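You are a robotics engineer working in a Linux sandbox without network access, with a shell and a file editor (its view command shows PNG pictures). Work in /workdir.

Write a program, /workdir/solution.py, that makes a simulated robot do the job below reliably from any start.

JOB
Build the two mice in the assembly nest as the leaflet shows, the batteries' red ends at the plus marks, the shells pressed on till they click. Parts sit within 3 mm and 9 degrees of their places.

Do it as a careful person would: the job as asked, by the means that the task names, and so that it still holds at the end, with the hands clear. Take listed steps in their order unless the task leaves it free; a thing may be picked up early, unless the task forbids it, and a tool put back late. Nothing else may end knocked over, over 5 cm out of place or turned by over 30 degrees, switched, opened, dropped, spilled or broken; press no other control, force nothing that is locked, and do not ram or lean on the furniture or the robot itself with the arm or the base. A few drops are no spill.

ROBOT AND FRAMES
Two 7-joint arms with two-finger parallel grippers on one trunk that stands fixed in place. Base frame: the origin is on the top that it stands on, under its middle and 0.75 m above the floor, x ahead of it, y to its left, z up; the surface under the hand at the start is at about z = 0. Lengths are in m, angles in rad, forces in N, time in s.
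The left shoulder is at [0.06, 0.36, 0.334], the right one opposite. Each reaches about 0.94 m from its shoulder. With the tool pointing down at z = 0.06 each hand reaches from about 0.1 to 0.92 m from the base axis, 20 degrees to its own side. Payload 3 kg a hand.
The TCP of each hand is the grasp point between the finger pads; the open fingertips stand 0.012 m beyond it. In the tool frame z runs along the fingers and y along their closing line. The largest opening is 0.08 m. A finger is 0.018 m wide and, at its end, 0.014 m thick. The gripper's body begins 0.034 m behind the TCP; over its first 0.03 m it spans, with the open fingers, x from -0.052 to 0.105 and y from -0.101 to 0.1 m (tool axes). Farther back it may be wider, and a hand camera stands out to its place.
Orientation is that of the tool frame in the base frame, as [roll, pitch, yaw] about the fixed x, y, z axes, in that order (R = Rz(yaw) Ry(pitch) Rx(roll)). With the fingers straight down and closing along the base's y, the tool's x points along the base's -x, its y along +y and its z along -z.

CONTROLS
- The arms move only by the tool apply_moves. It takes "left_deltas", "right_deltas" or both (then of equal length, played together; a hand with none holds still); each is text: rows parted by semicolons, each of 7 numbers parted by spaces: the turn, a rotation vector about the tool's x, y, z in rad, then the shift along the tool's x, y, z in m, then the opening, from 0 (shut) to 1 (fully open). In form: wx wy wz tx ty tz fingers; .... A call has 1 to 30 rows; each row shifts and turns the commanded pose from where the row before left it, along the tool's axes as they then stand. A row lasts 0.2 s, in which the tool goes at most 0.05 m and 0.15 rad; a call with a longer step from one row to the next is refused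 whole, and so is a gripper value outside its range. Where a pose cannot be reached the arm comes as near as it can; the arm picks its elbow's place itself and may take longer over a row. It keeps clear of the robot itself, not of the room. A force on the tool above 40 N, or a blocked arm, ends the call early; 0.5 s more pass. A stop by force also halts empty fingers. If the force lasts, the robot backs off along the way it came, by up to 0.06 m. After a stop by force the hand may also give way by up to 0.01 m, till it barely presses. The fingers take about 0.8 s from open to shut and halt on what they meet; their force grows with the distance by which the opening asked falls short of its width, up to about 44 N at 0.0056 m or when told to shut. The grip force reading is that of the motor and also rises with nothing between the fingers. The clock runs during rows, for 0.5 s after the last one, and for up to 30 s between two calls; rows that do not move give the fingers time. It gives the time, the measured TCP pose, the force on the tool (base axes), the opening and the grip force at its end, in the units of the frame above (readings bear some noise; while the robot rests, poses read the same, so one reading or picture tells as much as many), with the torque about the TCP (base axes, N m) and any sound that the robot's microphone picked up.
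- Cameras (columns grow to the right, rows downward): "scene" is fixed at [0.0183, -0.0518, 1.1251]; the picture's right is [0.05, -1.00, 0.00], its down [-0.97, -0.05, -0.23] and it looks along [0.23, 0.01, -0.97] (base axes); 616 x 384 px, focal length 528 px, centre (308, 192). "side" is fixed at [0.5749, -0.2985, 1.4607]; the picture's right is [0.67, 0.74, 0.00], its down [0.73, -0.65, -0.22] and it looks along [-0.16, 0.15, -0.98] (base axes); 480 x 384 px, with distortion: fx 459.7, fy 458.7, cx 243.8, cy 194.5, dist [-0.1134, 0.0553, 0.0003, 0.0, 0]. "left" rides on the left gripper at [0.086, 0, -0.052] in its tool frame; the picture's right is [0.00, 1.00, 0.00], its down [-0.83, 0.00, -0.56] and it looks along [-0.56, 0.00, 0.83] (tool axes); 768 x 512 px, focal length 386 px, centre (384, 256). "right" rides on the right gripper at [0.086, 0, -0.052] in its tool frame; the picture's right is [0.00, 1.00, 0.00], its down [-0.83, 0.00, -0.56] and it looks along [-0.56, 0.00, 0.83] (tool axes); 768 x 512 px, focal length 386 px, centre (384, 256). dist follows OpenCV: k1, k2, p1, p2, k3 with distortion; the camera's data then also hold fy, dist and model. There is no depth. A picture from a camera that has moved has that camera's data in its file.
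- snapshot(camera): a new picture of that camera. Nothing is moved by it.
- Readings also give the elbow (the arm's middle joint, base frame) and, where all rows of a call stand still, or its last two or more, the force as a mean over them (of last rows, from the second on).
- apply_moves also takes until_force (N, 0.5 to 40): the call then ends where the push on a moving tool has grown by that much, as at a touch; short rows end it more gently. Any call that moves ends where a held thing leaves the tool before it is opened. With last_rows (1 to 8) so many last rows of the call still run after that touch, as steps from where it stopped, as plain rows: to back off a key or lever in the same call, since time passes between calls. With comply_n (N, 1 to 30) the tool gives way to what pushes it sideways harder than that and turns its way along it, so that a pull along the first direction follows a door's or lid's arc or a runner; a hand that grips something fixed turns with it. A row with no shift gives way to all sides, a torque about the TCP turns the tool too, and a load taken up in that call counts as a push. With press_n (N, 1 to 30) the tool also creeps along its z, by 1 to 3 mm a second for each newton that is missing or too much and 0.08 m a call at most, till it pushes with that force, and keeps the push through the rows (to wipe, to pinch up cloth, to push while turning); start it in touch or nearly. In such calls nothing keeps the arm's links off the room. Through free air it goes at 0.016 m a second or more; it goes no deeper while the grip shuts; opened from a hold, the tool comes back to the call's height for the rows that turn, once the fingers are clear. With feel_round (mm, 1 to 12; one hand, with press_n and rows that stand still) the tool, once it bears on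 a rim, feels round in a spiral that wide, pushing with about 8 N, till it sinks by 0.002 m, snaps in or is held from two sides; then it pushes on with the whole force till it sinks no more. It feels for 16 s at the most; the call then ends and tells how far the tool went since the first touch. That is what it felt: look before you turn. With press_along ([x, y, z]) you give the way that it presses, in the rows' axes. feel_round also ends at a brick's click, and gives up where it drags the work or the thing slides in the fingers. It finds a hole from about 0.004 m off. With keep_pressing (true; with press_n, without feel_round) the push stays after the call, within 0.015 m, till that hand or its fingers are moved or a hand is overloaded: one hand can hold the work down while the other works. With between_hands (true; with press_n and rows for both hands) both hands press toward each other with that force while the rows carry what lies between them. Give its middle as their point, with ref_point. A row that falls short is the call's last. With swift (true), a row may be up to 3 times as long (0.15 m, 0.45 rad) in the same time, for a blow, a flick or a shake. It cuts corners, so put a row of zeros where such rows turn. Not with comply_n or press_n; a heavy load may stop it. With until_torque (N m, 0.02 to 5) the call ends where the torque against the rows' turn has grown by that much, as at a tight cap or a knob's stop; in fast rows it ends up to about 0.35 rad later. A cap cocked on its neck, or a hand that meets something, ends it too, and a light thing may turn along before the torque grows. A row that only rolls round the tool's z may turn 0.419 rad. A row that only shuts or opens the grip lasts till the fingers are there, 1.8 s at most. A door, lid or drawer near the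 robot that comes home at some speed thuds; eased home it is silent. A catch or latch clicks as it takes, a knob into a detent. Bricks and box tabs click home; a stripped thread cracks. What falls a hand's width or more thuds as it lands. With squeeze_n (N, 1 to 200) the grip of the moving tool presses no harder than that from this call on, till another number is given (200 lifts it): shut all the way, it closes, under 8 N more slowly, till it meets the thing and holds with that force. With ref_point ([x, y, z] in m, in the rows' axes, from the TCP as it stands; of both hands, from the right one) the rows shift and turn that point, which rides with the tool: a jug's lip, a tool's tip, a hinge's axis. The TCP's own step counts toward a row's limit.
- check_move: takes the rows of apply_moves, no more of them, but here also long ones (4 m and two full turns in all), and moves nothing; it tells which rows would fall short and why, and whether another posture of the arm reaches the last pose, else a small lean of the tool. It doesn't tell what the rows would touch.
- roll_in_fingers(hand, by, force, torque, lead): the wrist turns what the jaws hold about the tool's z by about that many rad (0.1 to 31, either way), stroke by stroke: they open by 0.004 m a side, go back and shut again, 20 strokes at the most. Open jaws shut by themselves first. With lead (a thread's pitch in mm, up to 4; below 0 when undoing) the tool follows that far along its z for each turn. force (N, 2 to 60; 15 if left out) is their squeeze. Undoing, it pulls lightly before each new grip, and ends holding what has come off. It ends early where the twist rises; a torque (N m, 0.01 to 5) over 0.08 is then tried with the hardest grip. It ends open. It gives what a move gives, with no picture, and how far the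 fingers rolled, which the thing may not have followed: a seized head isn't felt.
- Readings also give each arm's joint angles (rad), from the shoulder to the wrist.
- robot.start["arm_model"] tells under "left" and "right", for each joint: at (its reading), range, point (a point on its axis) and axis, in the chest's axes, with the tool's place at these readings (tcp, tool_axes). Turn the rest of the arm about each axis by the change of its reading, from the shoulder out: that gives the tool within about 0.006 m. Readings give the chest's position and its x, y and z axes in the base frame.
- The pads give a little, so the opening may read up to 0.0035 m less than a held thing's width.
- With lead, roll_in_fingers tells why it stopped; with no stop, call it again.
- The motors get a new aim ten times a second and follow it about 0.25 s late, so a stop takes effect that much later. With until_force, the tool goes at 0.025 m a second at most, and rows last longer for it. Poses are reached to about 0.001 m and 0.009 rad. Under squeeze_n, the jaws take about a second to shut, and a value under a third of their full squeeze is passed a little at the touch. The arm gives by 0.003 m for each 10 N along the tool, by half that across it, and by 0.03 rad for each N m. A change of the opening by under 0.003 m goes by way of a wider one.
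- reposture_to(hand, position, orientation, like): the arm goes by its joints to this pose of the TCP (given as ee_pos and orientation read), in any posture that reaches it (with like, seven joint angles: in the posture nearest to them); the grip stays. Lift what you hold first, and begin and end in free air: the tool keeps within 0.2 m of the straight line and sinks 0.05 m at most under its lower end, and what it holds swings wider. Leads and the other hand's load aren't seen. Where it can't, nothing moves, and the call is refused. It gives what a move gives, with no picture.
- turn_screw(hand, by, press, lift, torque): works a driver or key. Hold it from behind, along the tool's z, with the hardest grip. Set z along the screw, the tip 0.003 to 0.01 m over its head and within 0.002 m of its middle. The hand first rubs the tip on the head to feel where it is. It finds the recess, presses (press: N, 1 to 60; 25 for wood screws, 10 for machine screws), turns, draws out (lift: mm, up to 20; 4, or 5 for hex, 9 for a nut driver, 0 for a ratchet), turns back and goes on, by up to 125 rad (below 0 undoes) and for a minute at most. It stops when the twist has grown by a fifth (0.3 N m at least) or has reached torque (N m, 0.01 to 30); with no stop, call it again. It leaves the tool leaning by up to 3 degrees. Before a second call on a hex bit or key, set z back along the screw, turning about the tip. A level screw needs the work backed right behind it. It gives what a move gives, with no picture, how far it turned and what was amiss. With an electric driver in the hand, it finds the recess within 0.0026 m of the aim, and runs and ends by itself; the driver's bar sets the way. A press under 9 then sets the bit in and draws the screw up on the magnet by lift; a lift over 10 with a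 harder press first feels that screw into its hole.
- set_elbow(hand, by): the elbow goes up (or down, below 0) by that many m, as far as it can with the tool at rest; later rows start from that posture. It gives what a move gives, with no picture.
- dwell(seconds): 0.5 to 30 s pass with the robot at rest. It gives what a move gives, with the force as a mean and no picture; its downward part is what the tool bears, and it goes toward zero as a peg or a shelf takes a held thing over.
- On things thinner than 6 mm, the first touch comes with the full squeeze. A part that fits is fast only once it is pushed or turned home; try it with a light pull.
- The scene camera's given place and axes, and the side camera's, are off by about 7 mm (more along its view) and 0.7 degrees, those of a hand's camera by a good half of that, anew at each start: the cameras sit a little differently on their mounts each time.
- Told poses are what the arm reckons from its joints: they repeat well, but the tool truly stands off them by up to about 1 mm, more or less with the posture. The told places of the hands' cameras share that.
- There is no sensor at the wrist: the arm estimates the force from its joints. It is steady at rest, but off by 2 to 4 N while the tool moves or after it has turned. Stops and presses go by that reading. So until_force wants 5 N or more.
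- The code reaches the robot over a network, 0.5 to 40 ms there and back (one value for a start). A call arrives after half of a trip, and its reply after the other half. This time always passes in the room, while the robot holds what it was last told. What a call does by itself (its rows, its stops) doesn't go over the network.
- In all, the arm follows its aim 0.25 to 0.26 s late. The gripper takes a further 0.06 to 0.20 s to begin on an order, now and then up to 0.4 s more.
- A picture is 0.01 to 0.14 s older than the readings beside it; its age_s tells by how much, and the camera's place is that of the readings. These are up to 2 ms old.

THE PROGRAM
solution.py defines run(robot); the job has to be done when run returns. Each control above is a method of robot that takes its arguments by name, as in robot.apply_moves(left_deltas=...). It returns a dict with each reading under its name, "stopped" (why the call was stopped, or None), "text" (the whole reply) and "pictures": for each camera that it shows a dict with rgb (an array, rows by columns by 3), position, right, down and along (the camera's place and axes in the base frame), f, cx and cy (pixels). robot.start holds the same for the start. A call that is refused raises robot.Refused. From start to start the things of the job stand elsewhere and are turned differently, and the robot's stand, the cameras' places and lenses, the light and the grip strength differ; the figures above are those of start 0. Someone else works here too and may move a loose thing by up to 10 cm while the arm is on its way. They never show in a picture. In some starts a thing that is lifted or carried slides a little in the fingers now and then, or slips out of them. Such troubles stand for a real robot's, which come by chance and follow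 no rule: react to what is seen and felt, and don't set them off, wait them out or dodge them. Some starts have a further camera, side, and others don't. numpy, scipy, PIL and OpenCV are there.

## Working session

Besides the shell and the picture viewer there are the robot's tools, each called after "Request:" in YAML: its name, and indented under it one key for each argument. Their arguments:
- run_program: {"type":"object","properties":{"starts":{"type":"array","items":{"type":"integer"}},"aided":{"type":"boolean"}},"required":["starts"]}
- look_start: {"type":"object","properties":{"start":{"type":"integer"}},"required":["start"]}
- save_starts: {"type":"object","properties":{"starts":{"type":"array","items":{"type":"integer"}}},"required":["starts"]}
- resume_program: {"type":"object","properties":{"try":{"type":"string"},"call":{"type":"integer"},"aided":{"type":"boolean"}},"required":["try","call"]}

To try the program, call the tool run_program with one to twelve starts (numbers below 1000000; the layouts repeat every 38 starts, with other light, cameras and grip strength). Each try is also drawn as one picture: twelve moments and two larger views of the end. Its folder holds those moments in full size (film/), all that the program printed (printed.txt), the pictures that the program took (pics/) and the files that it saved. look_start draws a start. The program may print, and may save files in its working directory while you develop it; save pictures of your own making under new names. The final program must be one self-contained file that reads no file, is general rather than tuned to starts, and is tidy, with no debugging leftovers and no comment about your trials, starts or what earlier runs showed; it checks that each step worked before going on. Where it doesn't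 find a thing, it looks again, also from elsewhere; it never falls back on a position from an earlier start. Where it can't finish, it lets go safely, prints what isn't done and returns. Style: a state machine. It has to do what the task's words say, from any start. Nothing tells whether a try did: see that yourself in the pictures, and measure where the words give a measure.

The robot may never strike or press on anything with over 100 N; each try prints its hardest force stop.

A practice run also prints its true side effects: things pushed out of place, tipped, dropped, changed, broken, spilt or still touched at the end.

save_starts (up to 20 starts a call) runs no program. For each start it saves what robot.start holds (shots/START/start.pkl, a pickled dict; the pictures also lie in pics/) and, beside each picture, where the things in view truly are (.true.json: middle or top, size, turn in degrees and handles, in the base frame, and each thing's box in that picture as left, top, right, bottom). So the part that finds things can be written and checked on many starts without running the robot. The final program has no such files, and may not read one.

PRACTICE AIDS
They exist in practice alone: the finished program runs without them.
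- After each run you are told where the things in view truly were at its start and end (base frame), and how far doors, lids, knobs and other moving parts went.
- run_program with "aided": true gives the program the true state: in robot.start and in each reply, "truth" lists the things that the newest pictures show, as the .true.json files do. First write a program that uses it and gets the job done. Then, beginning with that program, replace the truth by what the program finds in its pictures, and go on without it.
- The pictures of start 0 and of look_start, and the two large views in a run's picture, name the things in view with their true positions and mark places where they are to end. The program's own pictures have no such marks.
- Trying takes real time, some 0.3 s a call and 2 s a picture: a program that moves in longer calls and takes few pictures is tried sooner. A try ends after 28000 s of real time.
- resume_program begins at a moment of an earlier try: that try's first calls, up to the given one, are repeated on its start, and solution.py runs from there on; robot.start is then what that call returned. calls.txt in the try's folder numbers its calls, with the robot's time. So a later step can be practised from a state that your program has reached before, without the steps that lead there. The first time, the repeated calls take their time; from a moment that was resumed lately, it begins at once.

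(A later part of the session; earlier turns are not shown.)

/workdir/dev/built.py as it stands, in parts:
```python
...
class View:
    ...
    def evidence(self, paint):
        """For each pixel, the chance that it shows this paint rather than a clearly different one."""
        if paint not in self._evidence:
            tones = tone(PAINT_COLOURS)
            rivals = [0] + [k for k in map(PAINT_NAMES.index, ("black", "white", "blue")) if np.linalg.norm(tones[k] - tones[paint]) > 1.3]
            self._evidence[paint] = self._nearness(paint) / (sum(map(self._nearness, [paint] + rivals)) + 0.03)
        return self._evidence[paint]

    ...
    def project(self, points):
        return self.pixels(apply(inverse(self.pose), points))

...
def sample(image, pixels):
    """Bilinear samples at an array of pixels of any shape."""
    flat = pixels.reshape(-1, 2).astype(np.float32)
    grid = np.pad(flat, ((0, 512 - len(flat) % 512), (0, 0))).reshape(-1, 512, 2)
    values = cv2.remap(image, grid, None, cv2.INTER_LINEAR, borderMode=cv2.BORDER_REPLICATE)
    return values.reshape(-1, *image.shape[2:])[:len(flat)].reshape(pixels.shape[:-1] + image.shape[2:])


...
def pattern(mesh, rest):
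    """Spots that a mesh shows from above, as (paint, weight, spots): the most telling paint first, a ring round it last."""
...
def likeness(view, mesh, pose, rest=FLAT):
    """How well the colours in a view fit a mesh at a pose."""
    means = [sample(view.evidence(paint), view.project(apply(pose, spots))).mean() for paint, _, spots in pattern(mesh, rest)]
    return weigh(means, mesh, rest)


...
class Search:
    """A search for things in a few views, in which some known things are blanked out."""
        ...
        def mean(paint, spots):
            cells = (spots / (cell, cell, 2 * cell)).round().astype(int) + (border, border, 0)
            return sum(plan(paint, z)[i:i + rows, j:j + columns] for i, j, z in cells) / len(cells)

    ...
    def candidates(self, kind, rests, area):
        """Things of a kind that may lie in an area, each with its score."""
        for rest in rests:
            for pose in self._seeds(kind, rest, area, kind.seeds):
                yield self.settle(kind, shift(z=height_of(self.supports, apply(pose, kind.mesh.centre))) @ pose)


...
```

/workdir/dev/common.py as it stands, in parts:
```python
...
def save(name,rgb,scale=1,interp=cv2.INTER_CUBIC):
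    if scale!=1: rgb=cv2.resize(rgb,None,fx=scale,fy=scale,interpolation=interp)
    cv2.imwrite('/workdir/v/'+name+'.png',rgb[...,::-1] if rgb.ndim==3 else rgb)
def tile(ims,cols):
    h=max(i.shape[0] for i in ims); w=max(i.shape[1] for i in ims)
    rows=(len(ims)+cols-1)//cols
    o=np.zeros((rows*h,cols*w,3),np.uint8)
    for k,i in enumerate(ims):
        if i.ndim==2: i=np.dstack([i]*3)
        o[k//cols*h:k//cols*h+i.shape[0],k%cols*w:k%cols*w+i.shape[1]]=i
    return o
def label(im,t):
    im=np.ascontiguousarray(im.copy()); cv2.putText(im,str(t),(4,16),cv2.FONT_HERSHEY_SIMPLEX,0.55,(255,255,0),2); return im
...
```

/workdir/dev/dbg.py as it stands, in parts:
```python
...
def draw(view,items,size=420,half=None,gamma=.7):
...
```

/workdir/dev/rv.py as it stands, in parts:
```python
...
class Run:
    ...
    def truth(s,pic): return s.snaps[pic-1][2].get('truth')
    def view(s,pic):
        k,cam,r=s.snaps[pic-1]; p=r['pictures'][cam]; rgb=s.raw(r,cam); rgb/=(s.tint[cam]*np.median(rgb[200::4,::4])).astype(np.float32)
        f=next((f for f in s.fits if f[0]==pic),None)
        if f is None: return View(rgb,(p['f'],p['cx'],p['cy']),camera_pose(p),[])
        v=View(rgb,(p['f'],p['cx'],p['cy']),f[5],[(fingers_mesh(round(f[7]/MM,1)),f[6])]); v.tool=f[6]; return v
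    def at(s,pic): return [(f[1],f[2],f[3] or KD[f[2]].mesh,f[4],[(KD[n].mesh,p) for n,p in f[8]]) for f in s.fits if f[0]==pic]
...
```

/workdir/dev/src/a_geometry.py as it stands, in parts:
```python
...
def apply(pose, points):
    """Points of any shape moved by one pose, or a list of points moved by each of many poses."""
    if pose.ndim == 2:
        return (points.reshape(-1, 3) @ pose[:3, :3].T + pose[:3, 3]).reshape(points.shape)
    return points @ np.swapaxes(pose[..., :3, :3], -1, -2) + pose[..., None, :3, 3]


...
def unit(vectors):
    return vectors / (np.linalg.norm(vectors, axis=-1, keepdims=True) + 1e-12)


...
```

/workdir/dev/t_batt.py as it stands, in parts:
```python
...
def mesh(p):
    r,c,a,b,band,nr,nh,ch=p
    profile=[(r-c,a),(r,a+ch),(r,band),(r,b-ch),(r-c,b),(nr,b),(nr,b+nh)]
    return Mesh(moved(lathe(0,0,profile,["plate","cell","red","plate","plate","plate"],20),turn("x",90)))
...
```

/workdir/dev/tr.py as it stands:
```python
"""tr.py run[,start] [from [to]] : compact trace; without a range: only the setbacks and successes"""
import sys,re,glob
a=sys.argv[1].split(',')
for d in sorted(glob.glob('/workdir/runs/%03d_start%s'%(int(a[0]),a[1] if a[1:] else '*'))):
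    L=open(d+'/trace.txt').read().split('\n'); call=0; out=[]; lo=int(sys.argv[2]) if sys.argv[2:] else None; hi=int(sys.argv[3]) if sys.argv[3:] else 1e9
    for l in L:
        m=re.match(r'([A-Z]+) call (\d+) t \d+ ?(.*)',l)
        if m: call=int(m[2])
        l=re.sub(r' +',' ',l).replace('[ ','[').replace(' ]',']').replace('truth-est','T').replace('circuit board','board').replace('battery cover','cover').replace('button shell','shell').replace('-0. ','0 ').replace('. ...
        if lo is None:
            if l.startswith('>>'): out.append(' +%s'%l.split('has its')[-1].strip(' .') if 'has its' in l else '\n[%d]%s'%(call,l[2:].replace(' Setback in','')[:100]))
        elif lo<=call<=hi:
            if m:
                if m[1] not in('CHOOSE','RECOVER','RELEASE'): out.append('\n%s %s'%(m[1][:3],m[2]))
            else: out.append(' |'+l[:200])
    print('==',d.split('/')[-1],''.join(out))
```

View /workdir/v/rv.png

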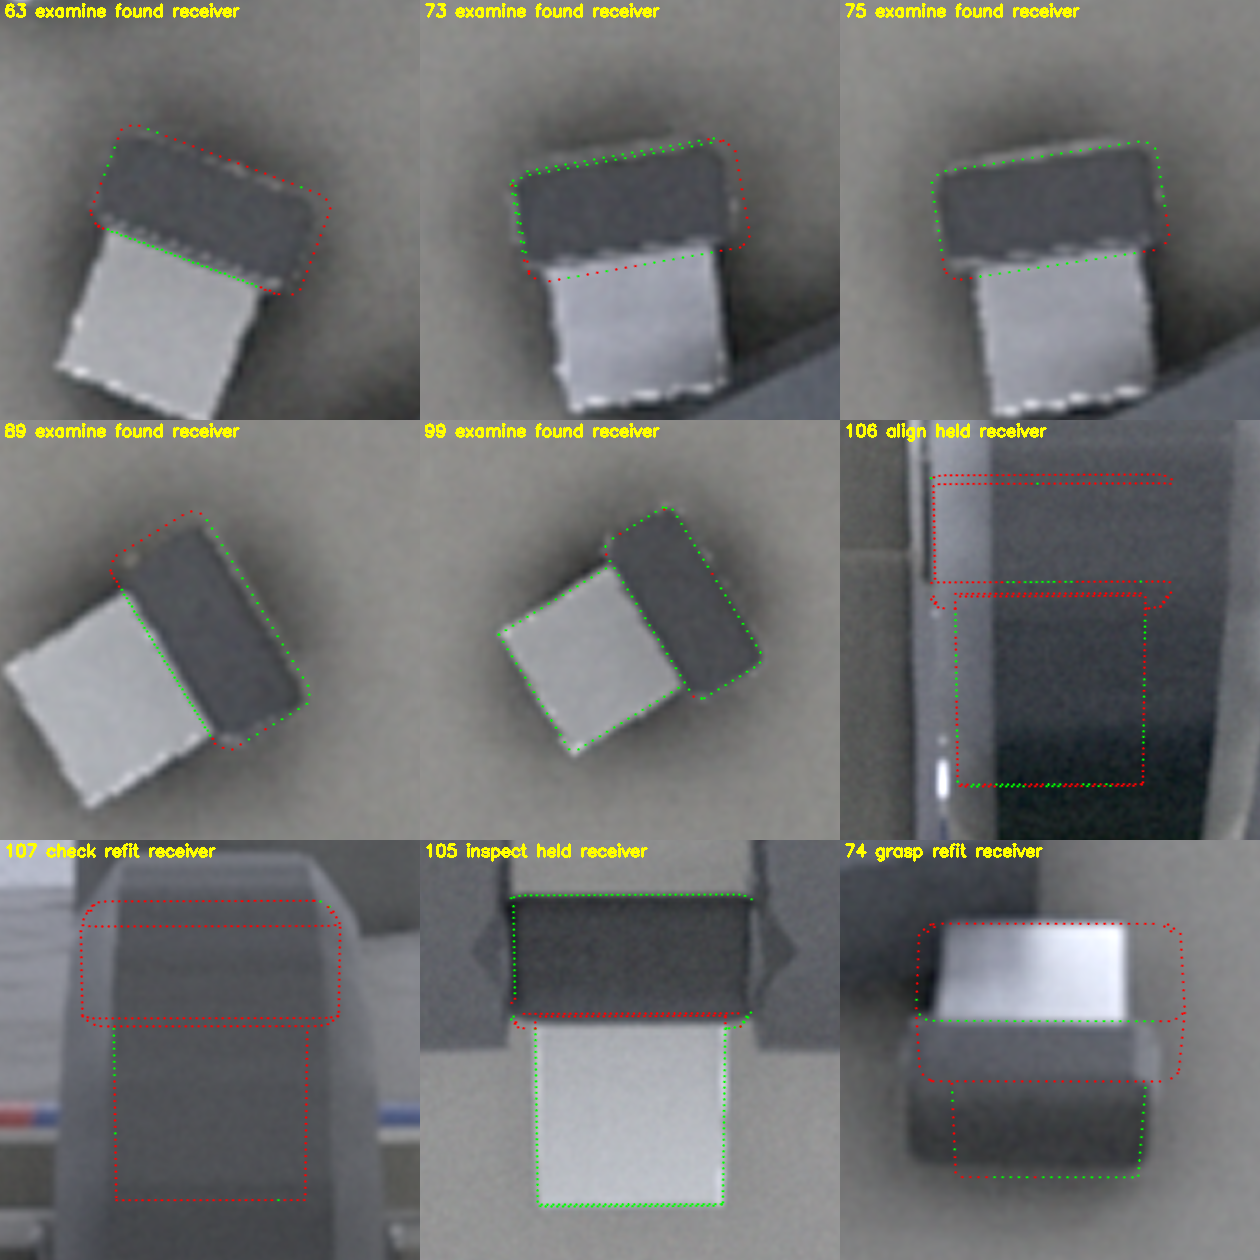

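View /workdir/v/rv2.png

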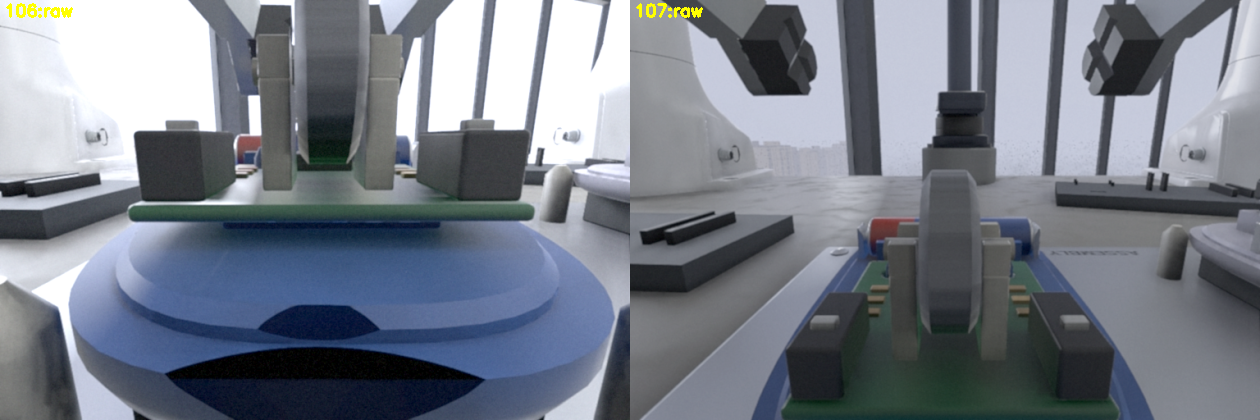

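```bash
cd /workdir/dev; cat > t_rx.py <<'E'
from rv import *
import glob
for d in sorted(glob.glob('/workdir/runs/025_*')+glob.glob('/workdir/runs/021_*')):
    R=Run(d)
    for f in R.fits:
        if f[2]=='receiver' and f[1].startswith('examine'):
            v=R.view(f[0]); c=apply(f[4],RECEIVER.mesh.centre)
            T=[t for t in R.truth(f[0]) if t['name']=='small receiver' and 'centre' in t]
            t=min(T,key=lambda t:np.linalg.norm(t['centre']-c)) if T else None
            s=Search([v],[],[]); out=[]
            for rest in RECEIVER.rests+RECEIVER.falls:
                C=[x for x in s.candidates(RECEIVER,[rest],np.array([c[:2]-.02,c[:2]+.02]))]
                if C:
                    b=max(C,key=lambda x:x.score); l=likeness(v,b.mesh,b.pose,rest)
                    m=[sample(v.evidence(p),v.project(apply(b.pose,sp))).mean() for p,_,sp in pattern(b.mesh,rest)]
                    out.append('%.2f=%.2f+%.2f %s'%(b.score,b.score-l,l,np.round(m,2)))
                else: out.append('-')
            print(d[-10:],f[0],'tilt',t and t['tilt'],'err %.1f'%(np.linalg.norm(t['centre']-c)*1e3 if t else -1),'obl %.0f'%np.degrees(np.arccos(unit(v.pose[:3,3]-c)[2])),' | '.join(out))
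E
OMP_NUM_THREADS=1 python t_rx.py; grep -n "PAINT" src/a_geometry.py src/b_models.py | head; sed -n 1,30p src/a_geometry.py
```

```text
021_start0 40 tilt 0 err 0.8 obl 35 1.72=0.94+0.78 [0.8  0.04] | 1.06=0.50+0.56 [0.81 0.43 0.07] | 0.78=0.33+0.45 [0.75 0.39 0.19]
021_start0 45 tilt 0 err 0.4 obl 25 1.73=0.92+0.81 [0.86 0.08] | 0.93=0.51+0.42 [0.89 0.25 0.21] | 0.80=0.41+0.39 [0.85 0.04 0.1 ]
021_start0 64 tilt 0 err 0.7 obl 18 1.77=0.92+0.85 [0.9  0.08] | 0.84=0.42+0.42 [0.91 0.21 0.19] | 0.72=0.33+0.39 [0.85 0.21 0.24]
021_start0 69 tilt 0 err 0.6 obl 0 1.66=0.81+0.85 [0.89 0.07] | 0.79=0.34+0.44 [0.9  0.19 0.12] | 0.73=0.29+0.43 [0.88 0.21 0.19]
021_start2 18 tilt 0 err 0.5 obl 33 1.64=0.87+0.77 [0.82 0.08] | 1.08=0.62+0.46 [0.86 0.27 0.15] | 0.75=0.35+0.40 [0.8  0.27 0.23]
021_start2 45 tilt 0 err 0.3 obl 27 1.59=0.85+0.74 [0.79 0.09] | 0.99=0.56+0.43 [0.85 0.26 0.17] | 0.68=0.30+0.38 [0.83 0.24 0.27]
021_start3 49 tilt 0 err 0.4 obl 23 1.59=0.81+0.78 [0.86 0.14] | 0.86=0.50+0.36 [0.86 0.25 0.29] | 0.73=0.37+0.36 [0.86 0.23 0.32]
021_start3 54 tilt 0 err 0.1 obl 18 1.70=0.88+0.82 [0.88 0.09] | 0.82=0.43+0.40 [0.88 0.24 0.23] | 0.73=0.32+0.42 [0.84 0.23 0.2 ]
021_start3 59 tilt 0 err 0.2 obl 18 1.62=0.79+0.83 [0.87 0.07] | 0.87=0.49+0.38 [0.87 0.17 0.2 ] | 0.87=0.47+0.41 [0.86 0.22 0.23]
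021_start3 63 tilt 0 err 1.1 obl 0 1.46=0.65+0.81 [0.87 0.1 ] | 0.69=0.30+0.39 [0.89 0.13 0.16] | 0.60=0.23+0.36 [0.83 0.03 0.11]
025_start1 37 tilt 0 err 1.1 obl 36 1.68=0.91+0.77 [0.81 0.07] | 1.05=0.62+0.43 [0.86 0.17 0.09] | 0.72=0.31+0.41 [0.76 0.24 0.15]
025_start1 62 tilt 0 err 0.2 obl 17 1.59=0.80+0.80 [0.87 0.12] | 0.90=0.52+0.38 [0.89 0.14 0.19] | 0.78=0.39+0.39 [0.91 0.1  0.2 ]
025_start1 67 tilt 0 err 0.9 obl 1 1.67=0.83+0.84 [0.88 0.07] | 0.98=0.53+0.45 [0.89 0.21 0.14] | 0.76=0.33+0.44 [0.8  0.27 0.17]
025_start1 71 tilt 0 err 1.1 obl 0 1.78=0.94+0.84 [0.88 0.08] | 0.82=0.38+0.44 [0.9  0.18 0.12] | 0.78=0.33+0.45 [0.9  0.22 0.19]
025_start2 20 tilt 0 err 0.3 obl 33 1.65=0.87+0.78 [0.83 0.08] | 1.07=0.62+0.45 [0.87 0.27 0.16] | 0.73=0.34+0.39 [0.81 0.26 0.23]
025_start2 45 tilt 0 err 0.4 obl 27 1.60=0.85+0.74 [0.8  0.09] | 1.01=0.58+0.43 [0.85 0.26 0.17] | 0.66=0.28+0.38 [0.79 0.25 0.25]
025_start2 50 tilt 0 err 0.7 obl 0 1.49=0.66+0.82 [0.86 0.06] | 0.91=0.46+0.45 [0.88 0.2  0.12] | 0.71=0.27+0.44 [0.87 0.19 0.15]
025_start2 55 tilt 0 err 0.2 obl 1 1.62=0.78+0.85 [0.89 0.08] | 0.76=0.33+0.43 [0.9  0.14 0.11] | 0.69=0.24+0.45 [0.88 0.24 0.19]
025_start2 59 tilt 0 err 0.5 obl 0 1.54=0.69+0.85 [0.89 0.06] | 0.80=0.35+0.46 [0.9  0.17 0.09] | 0.71=0.27+0.44 [0.86 0.25 0.19]
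025_start3 42 tilt 0 err 0.5 obl 23 1.61=0.82+0.79 [0.87 0.14] | 0.87=0.51+0.36 [0.86 0.25 0.29] | 0.68=0.29+0.39 [0.86 0.23 0.25]
025_start3 46 tilt 0 err 0.4 obl 26 1.64=0.88+0.76 [0.83 0.11] | 0.98=0.56+0.42 [0.87 0.26 0.21] | 0.76=0.42+0.34 [0.82 0.04 0.15]
025_start3 56 tilt 0 err 0.5 obl 18 1.70=0.88+0.82 [0.87 0.09] | 0.82=0.42+0.39 [0.87 0.23 0.23] | 0.72=0.31+0.41 [0.86 0.22 0.22]
025_start3 61 tilt 0 err 0.2 obl 18 1.60=0.76+0.83 [0.88 0.07] | 0.89=0.50+0.39 [0.88 0.17 0.19] | 0.87=0.46+0.41 [0.86 0.23 0.23]
025_start3 65 tilt 0 err 0.6 obl 0 1.50=0.68+0.82 [0.88 0.09] | 0.69=0.30+0.39 [0.89 0.14 0.16] | 0.63=0.25+0.38 [0.86 0.2  0.25]
025_start9 36 tilt 90 err 1.2 obl 29 0.84=0.30+0.54 [0.65 0.18] | 1.12=0.63+0.49 [0.7  0.72 0.36] | 0.79=0.29+0.50 [0.73 0.74 0.39]
025_start9 58 tilt 0 err 0.3 obl 0 1.47=0.66+0.81 [0.86 0.07] | 0.75=0.34+0.41 [0.88 0.16 0.14] | 0.63=0.24+0.40 [0.81 0.25 0.22]
025_start9 63 tilt 90 err 6.8 obl 2 1.23=0.48+0.75 [0.84 0.15] | 1.17=0.72+0.45 [0.87 0.55 0.4 ] | 0.94=0.40+0.54 [0.85 0.56 0.28]
025_start9 65 tilt 90 err 1.2 obl 2 1.23=0.49+0.74 [0.81 0.12] | 1.32=0.78+0.54 [0.87 0.64 0.34] | 0.85=0.27+0.57 [0.81 0.64 0.26]
025_start9 66 tilt 90 err 9.8 obl 28 1.19=0.53+0.66 [0.86 0.33] | 0.74=0.48+0.26 [0.89 0.31 0.53] | 0.77=0.37+0.41 [0.89 0.37 0.37]
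025_start9 70 tilt 90 err 7.3 obl 2 1.19=0.45+0.74 [0.82 0.13] | 1.20=0.72+0.48 [0.86 0.58 0.39] | 1.06=0.50+0.56 [0.83 0.6  0.26]
025_start9 72 tilt 90 err 1.4 obl 2 1.25=0.50+0.76 [0.84 0.14] | 1.29=0.76+0.53 [0.87 0.63 0.35] | 0.80=0.27+0.53 [0.77 0.65 0.3 ]
025_start9 73 tilt 81 err 7.6 obl 6 1.35=0.59+0.76 [0.84 0.13] | 1.26=0.84+0.42 [0.9  0.44 0.39] | 1.10=0.54+0.56 [0.89 0.54 0.26]
025_start9 75 tilt 81 err 7.3 obl 0 1.44=0.65+0.79 [0.85 0.11] | 1.24=0.82+0.42 [0.89 0.41 0.36] | 0.92=0.38+0.54 [0.86 0.49 0.23]
025_start9 77 tilt 81 err 6.9 obl 0 1.44=0.65+0.78 [0.85 0.11] | 1.24=0.84+0.40 [0.89 0.41 0.38] | 0.84=0.33+0.52 [0.88 0.49 0.28]
025_start9 79 tilt 81 err 6.9 obl 0 1.40=0.63+0.77 [0.83 0.11] | 1.23=0.83+0.40 [0.91 0.39 0.38] | 0.87=0.36+0.51 [0.87 0.44 0.24]
025_start9 81 tilt 80 err 6.8 obl 1 1.38=0.59+0.79 [0.86 0.12] | 1.25=0.83+0.42 [0.9  0.42 0.37] | 0.82=0.30+0.52 [0.86 0.51 0.27]
025_start9 83 tilt 80 err 6.7 obl 1 1.48=0.71+0.78 [0.85 0.12] | 1.24=0.82+0.42 [0.9  0.42 0.37] | 0.83=0.32+0.51 [0.86 0.44 0.23]
025_start9 85 tilt 80 err 7.2 obl 0 1.49=0.70+0.79 [0.85 0.1 ] | 1.26=0.84+0.42 [0.9  0.42 0.38] | 0.82=0.32+0.50 [0.86 0.42 0.23]
025_start9 89 tilt 80 err 6.9 obl 2 1.37=0.59+0.78 [0.84 0.08] | 1.40=0.78+0.63 [0.87 0.58 0.15] | 1.12=0.50+0.62 [0.87 0.59 0.18]
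025_start9 91 tilt 80 err 7.0 obl 0 1.31=0.53+0.78 [0.82 0.07] | 1.43=0.79+0.64 [0.88 0.6  0.14] | 1.06=0.43+0.64 [0.88 0.6  0.18]
025_start9 93 tilt 80 err 6.8 obl 0 1.35=0.57+0.77 [0.81 0.06] | 1.38=0.75+0.63 [0.87 0.59 0.15] | 1.02=0.38+0.64 [0.86 0.58 0.13]
025_start9 95 tilt 90 err 7.0 obl 1 1.27=0.48+0.79 [0.86 0.11] | 1.37=0.80+0.56 [0.9  0.44 0.15] | 1.01=0.46+0.55 [0.88 0.44 0.18]
025_start9 97 tilt 90 err 7.1 obl 1 1.35=0.54+0.81 [0.86 0.08] | 1.42=0.84+0.58 [0.9  0.45 0.14] | 1.04=0.45+0.59 [0.88 0.47 0.15]
025_start9 99 tilt 90 err 0.9 obl 2 1.40=0.60+0.80 [0.84 0.08] | 1.40=0.84+0.57 [0.89 0.45 0.15] | 1.04=0.48+0.56 [0.87 0.46 0.17]
025_start9 103 tilt 80 err 1.3 obl 0 1.44=0.70+0.74 [0.77 0.06] | 1.45=0.78+0.67 [0.8  0.7  0.13] | 1.16=0.49+0.67 [0.79 0.71 0.13]
src/a_geometry.py:82:PAINTS = {  # colours in proportion to the table's
src/a_geometry.py:90:PAINT_NAMES = list(PAINTS)
src/a_geometry.py:91:PAINT_COLOURS = np.array(list(PAINTS.values()))
src/a_geometry.py:154:        self.paint = np.array([PAINT_NAMES.index(name) for _, _, paints in solids for name in paints])
import functools
import itertools
from collections import Counter
from dataclasses import dataclass, replace
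from enum import Enum, auto

import cv2
import numpy as np
from scipy import ndimage
from scipy.spatial import ConvexHull
from scipy.spatial.transform import Rotation

MM = 1e-3
DEG = np.pi / 180
UP = np.array([0.0, 0.0, 1.0])


# ---------------------------------------------------------------- poses (4 x 4 matrices)

def shift(x=0.0, y=0.0, z=0.0):
    pose = np.eye(4)
    pose[:3, 3] = x, y, z
    return pose


def turn(axis, degrees):
    pose = np.eye(4)
    pose[:3, :3] = Rotation.from_euler(axis, degrees, degrees=True).as_matrix()
    return pose
```

```bash
cd /workdir/dev; cat > stats.py <<'E'
import sys,glob,re,collections,numpy as np
D=collections.defaultdict(list)
for r in sys.argv[1:]:
  for d in sorted(glob.glob('/workdir/runs/%03d_*'%int(r))):
    st=kind=None
    for l in open(d+'/trace.txt'):
        m=re.match(r'([A-Z]+) call \d+ t \d+ ?(.*)',l)
        if m: st,kind=m[1],re.sub('white |blue ','',m[2].strip()) ; full=m[2].strip(); continue
        m=re.match(r'   refit (.*?) \[.*?\] (\d\.\d\d)',l)
        if m: D[st,'refit',kind,m[1]].append(float(m[2]))
        m=re.match(r'   grip .*score (\d\.\d\d)',l)
        if m: D[st,'grip',full,''].append(float(m[1]))
        if st=='EXAMINE' and l.startswith('   found'):
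            s=[float(x[-4:]) for x in l[9:].split(' pic')[0].split('; ') if x.startswith(full)]
            if s: D[st,'found',full,''].append(max(s))
for k in sorted(D):
    v=sorted(D[k]); print(' '.join(k),'n',len(v),' '.join('%.2f'%x for x in v[:4]),'.. med %.2f'%np.median(v))
E
python stats.py 21 25; python tr.py 25,1; python tr.py 25,2
```

```text
ALIGN grip battery  n 15 0.38 0.41 0.43 0.46 .. med 0.50
ALIGN grip blue base  n 12 0.34 0.34 0.39 0.39 .. med 0.41
ALIGN grip blue battery cover  n 11 0.16 0.28 0.34 0.36 .. med 0.39
ALIGN grip blue button shell  n 6 0.23 0.30 0.37 0.45 .. med 0.41
ALIGN grip circuit board  n 22 0.48 0.49 0.51 0.51 .. med 0.60
ALIGN grip receiver  n 18 0.00 0.43 0.44 0.46 .. med 0.62
ALIGN grip wheel  n 14 0.22 0.28 0.35 0.38 .. med 0.46
ALIGN grip white base  n 12 0.29 0.47 0.49 0.50 .. med 0.57
ALIGN grip white battery cover  n 5 0.35 0.52 0.62 0.68 .. med 0.62
ALIGN grip white button shell  n 5 0.37 0.44 0.62 0.63 .. med 0.62
ALIGN refit base nest n 16 0.66 0.66 0.67 0.67 .. med 0.73
ALIGN refit battery blue base n 6 0.38 0.40 0.42 0.43 .. med 0.42
ALIGN refit battery white base n 7 0.46 0.47 0.50 0.50 .. med 0.50
ALIGN refit battery cover blue base n 4 0.36 0.39 0.45 0.48 .. med 0.42
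ALIGN refit battery cover white base n 3 0.48 0.56 0.57 .. med 0.56
ALIGN refit button shell blue base n 4 0.38 0.41 0.50 0.54 .. med 0.45
ALIGN refit button shell white base n 5 0.43 0.45 0.48 0.50 .. med 0.48
ALIGN refit circuit board blue base n 8 0.53 0.56 0.57 0.59 .. med 0.60
ALIGN refit circuit board white base n 7 0.51 0.56 0.64 0.65 .. med 0.65
ALIGN refit receiver blue base n 6 0.31 0.44 0.46 0.48 .. med 0.47
ALIGN refit receiver white base n 6 0.42 0.46 0.48 0.52 .. med 0.50
ALIGN refit wheel blue base n 7 0.50 0.56 0.62 0.65 .. med 0.65
ALIGN refit wheel white base n 7 0.54 0.55 0.55 0.57 .. med 0.57
CHECK refit base blue base n 8 0.53 0.56 0.59 0.59 .. med 0.60
CHECK refit base nest n 16 0.67 0.68 0.73 0.73 .. med 0.77
CHECK refit base white base n 8 0.66 0.67 0.68 0.70 .. med 0.71
CHECK refit battery battery n 13 0.42 0.44 0.44 0.44 .. med 0.50
CHECK refit battery blue base n 6 0.41 0.41 0.43 0.44 .. med 0.43
CHECK refit battery white base n 7 0.50 0.53 0.55 0.57 .. med 0.57
CHECK refit battery cover blue base n 4 0.38 0.38 0.39 0.42 .. med 0.39
CHECK refit battery cover white base n 3 0.51 0.56 0.62 .. med 0.56
CHECK refit button shell blue base n 4 0.27 0.31 0.47 0.47 .. med 0.39
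CHECK refit button shell white base n 5 0.44 0.46 0.50 0.51 .. med 0.50
CHECK refit button shell white button shell n 1 0.64 .. med 0.64
CHECK refit circuit board blue base n 8 0.62 0.63 0.64 0.69 .. med 0.70
CHECK refit circuit board circuit board n 15 0.61 0.61 0.61 0.63 .. med 0.64
CHECK refit circuit board white base n 7 0.63 0.64 0.71 0.72 .. med 0.72
CHECK refit receiver blue base n 6 0.32 0.51 0.53 0.54 .. med 0.54
CHECK refit receiver receiver n 12 0.00 0.64 0.64 0.66 .. med 0.69
CHECK refit receiver white base n 6 0.45 0.51 0.53 0.53 .. med 0.53
CHECK refit wheel blue base n 7 0.52 0.64 0.64 0.66 .. med 0.66
CHECK refit wheel wheel n 14 0.36 0.41 0.41 0.42 .. med 0.46
CHECK refit wheel white base n 7 0.57 0.60 0.60 0.62 .. med 0.62
EXAMINE found battery  n 28 0.63 0.64 0.65 0.67 .. med 1.56
EXAMINE found blue base  n 10 1.46 1.50 1.52 1.53 .. med 1.54
EXAMINE found blue battery cover  n 12 1.59 1.63 1.64 1.66 .. med 1.68
EXAMINE found blue button shell  n 5 1.30 1.48 1.50 1.68 .. med 1.50
EXAMINE found circuit board  n 36 1.13 1.15 1.20 1.20 .. med 1.25
EXAMINE found receiver  n 33 1.19 1.23 1.27 1.32 .. med 1.48
EXAMINE found wheel  n 16 1.00 1.05 1.11 1.12 .. med 1.15
EXAMINE found white base  n 11 1.31 1.40 1.42 1.43 .. med 1.44
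EXAMINE found white battery cover  n 21 0.60 0.67 0.73 0.84 .. med 1.07
EXAMINE found white button shell  n 5 1.52 1.56 1.56 1.57 .. med 1.56
EXAMINE refit battery blue base n 10 0.70 0.71 0.71 0.71 .. med 0.72
EXAMINE refit battery white base n 1 0.59 .. med 0.59
EXAMINE refit battery cover blue base n 4 0.34 0.39 0.42 0.43 .. med 0.41
EXAMINE refit battery cover white base n 13 0.46 0.47 0.47 0.48 .. med 0.49
EXAMINE refit circuit board white base n 1 0.71 .. med 0.71
GRASP refit base blue base n 10 0.60 0.63 0.64 0.66 .. med 0.67
GRASP refit base white base n 11 0.05 0.76 0.81 0.83 .. med 0.85
GRASP refit battery battery n 28 0.00 0.01 0.01 0.02 .. med 0.77
GRASP refit battery cover blue battery cover n 12 0.30 0.44 0.47 0.50 .. med 0.54
GRASP refit battery cover white battery cover n 20 0.01 0.01 0.02 0.04 .. med 0.10
GRASP refit button shell blue button shell n 5 0.40 0.47 0.48 0.60 .. med 0.48
GRASP refit button shell white button shell n 5 0.58 0.58 0.66 0.69 .. med 0.66
GRASP refit circuit board circuit board n 25 0.60 0.60 0.60 0.61 .. med 0.74
GRASP refit receiver receiver n 31 0.11 0.19 0.20 0.20 .. med 0.66
GRASP refit wheel wheel n 16 0.74 0.80 0.81 0.82 .. med 0.84
INSPECT grip battery  n 17 0.41 0.44 0.49 0.50 .. med 0.59
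INSPECT grip blue base  n 12 0.29 0.31 0.34 0.36 .. med 0.41
INSPECT grip blue battery cover  n 11 0.10 0.25 0.34 0.34 .. med 0.49
INSPECT grip blue button shell  n 6 0.27 0.28 0.33 0.39 .. med 0.36
INSPECT grip circuit board  n 23 0.50 0.54 0.55 0.55 .. med 0.65
INSPECT grip receiver  n 18 0.56 0.62 0.78 0.83 .. med 0.87
INSPECT grip wheel  n 14 0.38 0.56 0.59 0.62 .. med 0.68
INSPECT grip white base  n 12 0.44 0.50 0.53 0.53 .. med 0.56
INSPECT grip white battery cover  n 6 0.47 0.54 0.58 0.66 .. med 0.62
INSPECT grip white button shell  n 18 0.35 0.35 0.35 0.35 .. med 0.36
SURVEY refit  nest n 8 0.75 0.75 0.77 0.77 .. med 0.79
== 025_start1 
[65] ALIGN: the blue base has shifted in the fingers +blue base +white base +board
[179] ALIGN: the right arm was stopped: stopped (right hand): the held thing left the tool; the commanded +board +wheel +wheel +battery +battery +receiver +receiver +blue shell +white shell +white cover +blue cover
[568] Both mice are built.
== 025_start2  +blue base
[63] ALIGN: the white base has shifted in the fingers +white base +board +board +wheel +wheel +battery +battery +receiver +receiver +white shell +blue shell
[393] GRASP: the right arm was stopped: stopped in row 6 (right hand): the held thing left the tool; the  +white cover +blue cover
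[490] Both mice are built.
```

```bash
cd /workdir/dev; sed -n 70,100p src/b_models.py; sed -n 82,92p src/a_geometry.py; grep -n -B3 "score 0.[12]" ../runs/025_start[123]/trace.txt | cut -c10-200 | head -40; grep -A1 "^GRASP.*blue b[ua][tt]" ../runs/025_start[123]/trace.txt | grep refit | cut -c10-200
```

```text
def shell_mesh(paint, end):
    """The button shell (end 1) or the battery cover (end -1), drawn about the middle of the whole mouse."""
    def height(x, y):
        u = x / LENGTH
        out = (abs(u) ** 3 + np.abs(y / BREADTH / (1 - TAPER * u)) ** 3) ** (1 / 3)
        return 7 + (23.4 - 2.35 * u - 4.9 * u * u) * np.maximum(1 - out ** 2.29, 0) ** 0.369

    def half_width(x):
        return BREADTH * (1 - TAPER * x / LENGTH) * (1 - abs(x / LENGTH) ** 3) ** (1 / 3)

    def flank(x, slot):
        """One side of a cross-section, from the rim up to a slot of this half width."""
        y = slot + (half_width(x) - slot) * np.array([1, 1, 0.993, 0.972, 0.935, 0.88, 0.8, 0.69, 0.55, 0.38, 0.2, 0])
        return np.c_[np.full(len(y), x), y, np.r_[0, 7, height(x, y[2:])]]

    def wall(sections):
        rings = [np.vstack([section, section[::-1] * (0.97, 0.945, 0.947)]) for section in sections]
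        return loft([(rings[0] + rings[0][::-1]) / 2] + rings, paint, capped=False)

    if end < 0:
        flanks = [flank(-x, 0) for x in (0.3, 8, 16, 23, 29, 35, 40, 44.2, 47.3, 49.7, 51.5, 52.5, 53, LENGTH - 1e-9)]
        return Mesh(wall([np.vstack([side * (1, -1, 1), side[-2::-1]]) for side in flanks]))
    places = (1.7, 9, 16.1, 18.2, 25, 31.5, 38.3, 40.4, 44.2, 47.3, 49.7, 51.5, 52.5, 53.08)
    flanks = [flank(x, 4.47 if 18 < x < 39 else 0.55) for x in places]
    return Mesh(wall(flanks) + wall([side[::-1] * (1, -1, 1) for side in flanks]) + box(4.2, 0, 5, 19.5, 26.5, 28.5, paint))


def nest_mesh():
    solids = loft([level(oblong(0, 0, 159.8 - cut, 229.6 - cut), z) for cut, z in ((0, 0), (0, 7), (2, 8))], "plate")
    for y in (-55, 55):
        solids += box(0, y, 91.8, 31.7, 8, 19.6, "black")
PAINTS = {  # colours in proportion to the table's
    "table": (1.0, 1.0, 1.0), "white": (1.55, 1.56, 1.72), "blue": (0.58, 0.92, 1.62),
    "green": (0.32, 0.66, 0.45), "red": (1.6, 0.5, 0.44), "lens": (0.68, 0.3, 0.3),
    "black": (0.42, 0.44, 0.49), "hole": (0.3, 0.31, 0.35), "cream": (1.6, 1.6, 1.55),
    "gold": (1.2, 1.05, 0.72), "steel": (1.35, 1.35, 1.38), "plate": (1.2, 1.25, 1.34),
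    "slate": (0.58, 0.62, 0.72), "tyre": (1.15, 1.17, 1.27), "cell": (0.41, 0.68, 1.44),
    "rubber": (0.7, 0.72, 0.78), "finger": (2.2, 2.3, 2.5), "paper": (1.6, 1.63, 1.7),
}
PAINT_NAMES = list(PAINTS)
PAINT_COLOURS = np.array(list(PAINTS.values()))

25_start1/trace.txt-169-   grip [-0.3  0.1 -0.1] [-0.   0.1 -0.1] moved 0.3 score 0.62 w 5.7 pic 49 truth-est [-0.6 -0.1  0.3] tilt 7/0
25_start1/trace.txt-170-   put blue cost 0.0 [391.2  35.5  59.8] [ 0.8  0.3  0.   2.3 -0.   0.5  0.9]
25_start1/trace.txt-171-ALIGN call 256 t 511 wheel
25_start1/trace.txt:172:   grip [ 0.2 -0.   2.6] [ 0.1 -0.  -0.1] moved 2.6 score 0.28 w 5.7 pic 50 truth-est [0.5 0.7 1.8] tilt 7/0

25_start2/trace.txt-100-   grip [-0.4  0.  -0.1] [-0.2 -0.1  0.2] moved 0.4 score 0.68 w 6.0 pic 32 truth-est [ 0.3 -0.2  0.4] tilt 9/0
25_start2/trace.txt-101-   put white cost 0.1 [393.1  -5.1  60.3] [ 0.8  0.3 -0.   2.4 -0.   0.4  0.8]
25_start2/trace.txt-102-ALIGN call 148 t 291 wheel
25_start2/trace.txt:103:   grip [-0.2 -0.1 -0.1] [-0.1 -0.   0.1] moved 0.3 score 0.22 w 6.0 pic 33 truth-est [-0.3  0.4 -0. ] tilt 9/0

25_start2/trace.txt-285-GRASP call 409 t 699 blue battery cover
25_start2/trace.txt-286-   refit blue battery cover [-0.5 -0.4  0.   0.1 -0.3 -0.2] 0.53 pic 78 truth-est [ 0.2 -0.7 -0.3] tilt 0/0
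25_start2/trace.txt-287-INSPECT call 418 t 709 blue battery cover
25_start2/trace.txt:288:   grip [-0.5  0.2 -0.1] [-0.2  0.3  0.4] moved 0.8 score 0.10 w 56.0 pic 79 truth-est [ 0.6  3.4 -8. ] tilt 22/0
25_start2/trace.txt-289-   put None cost 0.1 [192.  -28.1  13.5] [ 1.1  0.   0.1  2.9 -0.   0.2 -2.7]
25_start2/trace.txt-290-ALIGN call 419 t 710 blue battery cover
25_start2/trace.txt:291:   grip [-0.8 -0.2  0.6] [ 0.3 -3.5 -0.4] moved 2.9 score 0.16 w 56.0 pic 80 truth-est [-2.  -1.3 -9.4] tilt 20/4

25_start3/trace.txt-282-GRASP call 413 t 684 blue button shell
25_start3/trace.txt-283-   refit blue button shell [-0.   0.4 -0.3 -0.  -0.   0.2] 0.47 pic 77 truth-est [ 0.9 -0.5  0. ] tilt 0/0
25_start3/trace.txt-284-INSPECT call 422 t 695 blue button shell
25_start3/trace.txt:285:   grip [-0.   0.   0.1] [0.1 0.5 0.4] moved 0.5 score 0.28 w 55.9 pic 78 truth-est [ 0.9 -0.4  0.4] tilt 0/1
25_start1/trace.txt-   refit blue button shell [ 0.2 -0.4 -0.  -0.   0.1 -0.2] 0.40 pic 77 truth-est [-0.5 -0.2 -0.1] tilt 0/0
25_start1/trace.txt-   refit blue battery cover [ 2.2  0.8  0.  -0.   0.1  2.2] 0.30 pic 96 truth-est [ 1.   1.5 -0.3] tilt 0/0
25_start1/trace.txt-   refit blue battery cover [ 0.  -0.6 -0.2 -0.   0.1 -0.3] 0.50 pic 100 truth-est [-0.1 -0.2 -0.1] tilt 0/0
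25_start2/trace.txt-   refit blue button shell [ 0.4  0.1 -0.   0.1  0.1  0.2] 0.48 pic 70 truth-est [-0.6  0.1 -0.2] tilt 0/0
25_start2/trace.txt-   refit blue battery cover [ 0.5 -0.2 -0.1  0.   0.  -0.2] 0.59 pic 75 truth-est [ 0.5  0.4 -0.1] tilt 0/0
25_start2/trace.txt-   refit blue battery cover [-0.5 -0.4  0.   0.1 -0.3 -0.2] 0.53 pic 78 truth-est [ 0.2 -0.7 -0.3] tilt 0/0
25_start2/trace.txt-   refit blue battery cover [-0.5  0.  -0.   0.  -0.1 -0. ] 0.59 pic 87 truth-est [ 0.3  0.3 -0.2] tilt 0/0
25_start3/trace.txt-   refit blue button shell [-0.   0.4 -0.3 -0.  -0.   0.2] 0.47 pic 77 truth-est [ 0.9 -0.5  0. ] tilt 0/0
25_start3/trace.txt-   refit blue battery cover [-0.2  0.4 -0.1 -0.  -0.2  0.4] 0.55 pic 84 truth-est [ 0.3 -0.5 -0.1] tilt 0/0
```

```bash
cd /workdir/dev; python - <<'E'
from rv import *
ims=[]
for r,pics in (('25,3',(77,78,79)),('25,2',(78,79,80)),('25,1',(77,78,96))):
    R=Run(r)
    for pic in pics:
        v=R.view(pic)
        for tag,name,m,p,o in R.at(pic):
            if 'blue b' in name and 'base' not in name: ims.append(label(draw(v,[(m,p,o)]),'%s %d %s'%(r,pic,tag))); break
save('rv',tile(ims,3))
E
python tr.py 25,2 385 490 | cut -c1-260;  python tr.py 25,1 470 570 | cut -c1-260
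```

```text
== 025_start2 
EXA 388 | found blue cover 1.64 pic 74
PLA 393 | pick right grip 0 cost 0.0 total 1.7 gap 12 [447.7 -455 15.2] ['blue'] [-0.3 0.1 0.1 2.7 0 0.3 1.4] T [0.3 0 -0.2] tilt 0/0
GRA 393 | refit blue cover [0.5 -0.2 -0.1 0 0 -0.2] 0.59 pic 75 T [0.5 0.4 -0.1] tilt 0/0 | call 402 apply_moves stopped in row 6 (right hand): the held thing left the tool; the commanded pose is now the measured one None |>> Setback in GRASP: the right arm wa
SEA 403 | found blue cover 1.69 pic 76
EXA 407 | found blue cover 1.67 pic 77
PLA 409 | pick right grip 24 cost 0.0 total 1.7 gap 12 [451 -456 15.3] ['blue'] [-0.4 0.1 0.1 2.7 0 0.3 -1.7] T [0 0 -0.3] tilt 0/1
GRA 409 | refit blue cover [-0.5 -0.4 0 0.1 -0.3 -0.2] 0.53 pic 78 T [0.2 -0.7 -0.3] tilt 0/0
INS 418 | grip [-0.5 0.2 -0.1] [-0.2 0.3 0.4] moved 0.8 score 0.10 w 56.0 pic 79 T [0.6 3.4 -8] tilt 22/0 | put None cost 0.1 [192 -28.1 13.5] [1.1 0 0.1 2.9 0 0.2 -2.7]
ALI 419 | grip [-0.8 -0.2 0.6] [0.3 -3.5 -0.4] moved 2.9 score 0.16 w 56.0 pic 80 T [-2 -1.3 -9.4] tilt 20/4
LOW 425 | lowered [-1.5 0.6 -0.8 0.2 -0.1 0.1] F [0.7 0.2 0] []
EXA 431 | found white cover 1.65 pic 81
PLA 435 | pick right grip 24 cost 0.0 total 1.8 gap 12 [361.5 226.8 15.6] ['white'] [1.1 0.7 0 1.8 0 0.7 1.4] T [0.5 0.2 -0.6] tilt 0/1
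GRA 435 | refit white cover [0.2 -0.2 -0.1 0 0.6 -0.1] 0.72 pic 82 T [0.8 0 -0.7] tilt 0/2
INS 445 | grip [-0.1 0 0.4] [0.2 1 -0] moved 0.9 score 0.58 w 56.2 pic 83 T [0.6 0 0.2] tilt 0/1 | put white cost 1.3 [356.1 -5.6 39.8] [0.8 0.2 0 2.5 0 0.4 -2.3]
ALI 446 | grip [0.1 0 0.1] [0 0.2 -0] moved 0.2 score 0.62 w 56.2 pic 84 T [0.2 -0.4 -0.3] tilt 1/0 | refit white base [0.2 0.4 0 0.1 0 0.1] 0.48 pic 84 T [0.3 0.2 -10.1] tilt 0/0
LOW 451 | call 454 apply_moves stopped in row 12 (right hand): the force on the tool changed by as much as was asked; the commanded pose now lies on the row's line, as far along as the tool got snap | lowered [0.4 -0.7 -0.1 -0.2 0.2 0.2] F [0.5 1.1 0.6] ['snap
CHE 456 | refit white base [-0.6 0.7 -0.1 0 -0.2 -0.6] 0.51 pic 85 T [0 -0.5 -10] tilt 0/0 |>> The white mouse has its white cover.
EXA 460 | found blue cover 1.66 pic 86
PLA 465 | pick left grip 24 cost 0.0 total 1.7 gap 12 [179.1 -41.9 15.3] ['blue'] [1.2 0.2 0 2.7 0 0.3 -1.1] T [-0.1 -0.1 -0.3] tilt 0/0
GRA 465 | refit blue cover [-0.5 0 0 0 -0.1 -0] 0.59 pic 87 T [0.3 0.3 -0.2] tilt 0/0
INS 475 | grip [0.3 -0.1 -0.1] [-0.1 0.6 0] moved 0.7 score 0.34 w 56.0 pic 88 T [0.2 0.1 0.2] tilt 0/0 | put blue cost 1.1 [355.3 -115.7 40.4] [1 0.4 0 2.2 0 0.5 -2.1]
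ALI 476 | grip [0.3 -0.4 1.4] [-0.4 -2.6 1] moved 2.9 score 0.43 w 56.0 pic 89 T [-0.3 0.5 0.7] tilt 2/2 | refit blue base [-0.6 -0.1 -0.9 -0.1 0.2 0.3] 0.36 pic 89 T [0.4 0.7 -9.9] tilt 0/0
LOW 481 | call 484 apply_moves stopped in row 14 (left hand): the force on the tool changed by as much as was asked; the commanded pose now lies on the row's line, as far along as the tool got snap | lowered [0.7 0.5 -0.3 -0.2 0.1 -0.1] F [-0.7 1.6 2] ['snap']
CHE 486 | refit blue base [-0.4 -0.4 0.1 -0.2 -0.1 -0.1] 0.39 pic 90 T [0.9 0.1 -10] tilt 0/0 |>> The blue mouse has its blue cover.
FIN 490 |>> Both mice are built. |
== 025_start1 
INS 472 | grip [2.6 -0.1 7.1] [-0.3 -16.3 -0.2] moved 14.3 score 0.88 w 56.2 pic 88 T [0.3 0.9 0.4] tilt 16/15 | put None cost 0.2 [194.5 15.7 14.5] [0.5 0.2 0.7 2.6 0 0.6 0.4]
ALI 473 | grip [0.3 0 0.2] [-0.1 -0.5 -0.1] moved 0.5 score 0.90 w 56.2 pic 89 T [1.3 -0.7 0.7] tilt 1/1
LOW 478 | lowered [-0.8 0.1 -0.2 0.1 0.1 0.1] F [-0.4 0.4 0.2] []
EXA 484 | found white cover 1.68 pic 90
PLA 488 | pick right grip 24 cost 0.0 total 1.7 gap 12 [181.4 30.2 15.4] ['white'] [1.2 0.1 0 2.7 0 0.3 -1.1] T [0.6 -0.2 -0.4] tilt 0/0
GRA 488 | refit white cover [1.5 0.3 -0.2 0 0.1 0.2] 0.78 pic 91 T [-0.6 0.7 -0.2] tilt 0/0
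INS 498 | grip [-0.2 -0.2 0.2] [-0.1 -0.7 -0] moved 0.7 score 0.54 w 56.2 pic 92 T [-0.6 0.8 -0.2] tilt 0/1 | put white cost 1.2 [355.7 145.8 40.5] [1.1 0.5 0 2.1 0 0.6 -2.1]
ALI 499 | grip [0.3 -0.1 -0] [-0.4 -0.8 0] moved 0.7 score 0.68 w 56.2 pic 93 T [-0.9 0.1 0.2] tilt 1/1 | refit white base [0.1 -0.6 -0.6 0.2 -0.1 -0.5] 0.56 pic 93 T [-0.4 0.6 -10.2] tilt 0/0
LOW 504 | call 507 apply_moves stopped in row 15 (right hand): the force on the tool changed by as much as was asked; the commanded pose now lies on the row's line, as far along as the tool got snap | lowered [0.5 -0.7 1 0.1 -0.2 -0.2] F [-0.9 0.5 2.2] ['snap'
CHE 509 | refit white base [-0.9 0.8 0 0 -0.1 -0.1] 0.62 pic 94 T [-0.5 -0.2 -10.1] tilt 0/0 |>> The white mouse has its white cover.
EXA 513 | found blue cover 1.63 pic 95
PLA 518 | pick left grip 3 cost 0.7 total 7.2 gap 12 [141.6 -206.3 15.3] ['blue'] [1.2 0.5 0.2 2.2 0 0.2 -0.4] T [0.4 -0.7 -0.3] tilt 0/0
GRA 518 | refit blue cover [2.2 0.8 0 0 0.1 2.2] 0.30 pic 96 T [1 1.5 -0.3] tilt 0/0
INS 527 | grip [2.8 0.5 0.4] [0.5 -0.8 1.5] moved 3.6 score 0.66 w 56.2 pic 97 T [0.3 -0.6 1.7] tilt 0/0 | put None cost 0.5 [165.5 44.6 14.4] [0.5 0.1 0.7 2.8 0.1 0.6 -2.8]
ALI 528 | grip [0.1 0 -0.1] [0.1 0.2 0] moved 0.2 score 0.43 w 56.2 pic 98 T [0.2 -0.7 0.5] tilt 1/0
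LOW 533 | lowered [1 0.2 -0.1 -0.2 0 0] F [0.6 -0.1 0.6] []
EXA 539 | found blue cover 1.69 pic 99
PLA 544 | pick right grip 0 cost 0.0 total 2.1 gap 12 [180.8 28.8 15.3] ['blue'] [1 0.2 0.2 2.7 -0.1 0.3 -1] T [0.2 0.2 -0.3] tilt 0/0
GRA 544 | refit blue cover [0 -0.6 -0.2 0 0.1 -0.3] 0.50 pic 100 T [-0.1 -0.2 -0.1] tilt 0/0
INS 553 | grip [0.8 0 0] [-0.1 -1 0.1] moved 1.2 score 0.57 w 56.2 pic 101 T [-0.3 0.6 0.1] tilt 0/1 | put blue cost 1.6 [356.3 35.8 40.1] [0.9 0.3 0.1 2.4 0 0.4 0.9]
ALI 554 | grip [0.6 0.3 2.7] [0.1 -0.3 0.7] moved 3.0 score 0.36 w 55.9 pic 102 T [0.2 0.4 1.4] tilt 2/0 | refit blue base [-0.2 -0.3 -0.2 0 -0.1 0] 0.45 pic 102 T [0 0.6 -10.5] tilt 0/0
LOW 559 | call 562 apply_moves stopped in row 11 (right hand): the force on the tool changed by as much as was asked; the commanded pose now lies on the row's line, as far along as the tool got snap | lowered [-0.6 0.7 0.7 0.1 -0.8 0.1] F [-0.9 0.1 3.1] ['snap
CHE 564 | refit blue base [-1 0.5 0.2 -0.1 0.1 -0.1] 0.38 pic 103 T [1 0.1 -10.7] tilt 0/0 |>> The blue mouse has its blue cover.
FIN 568 |>> Both mice are built. |
```

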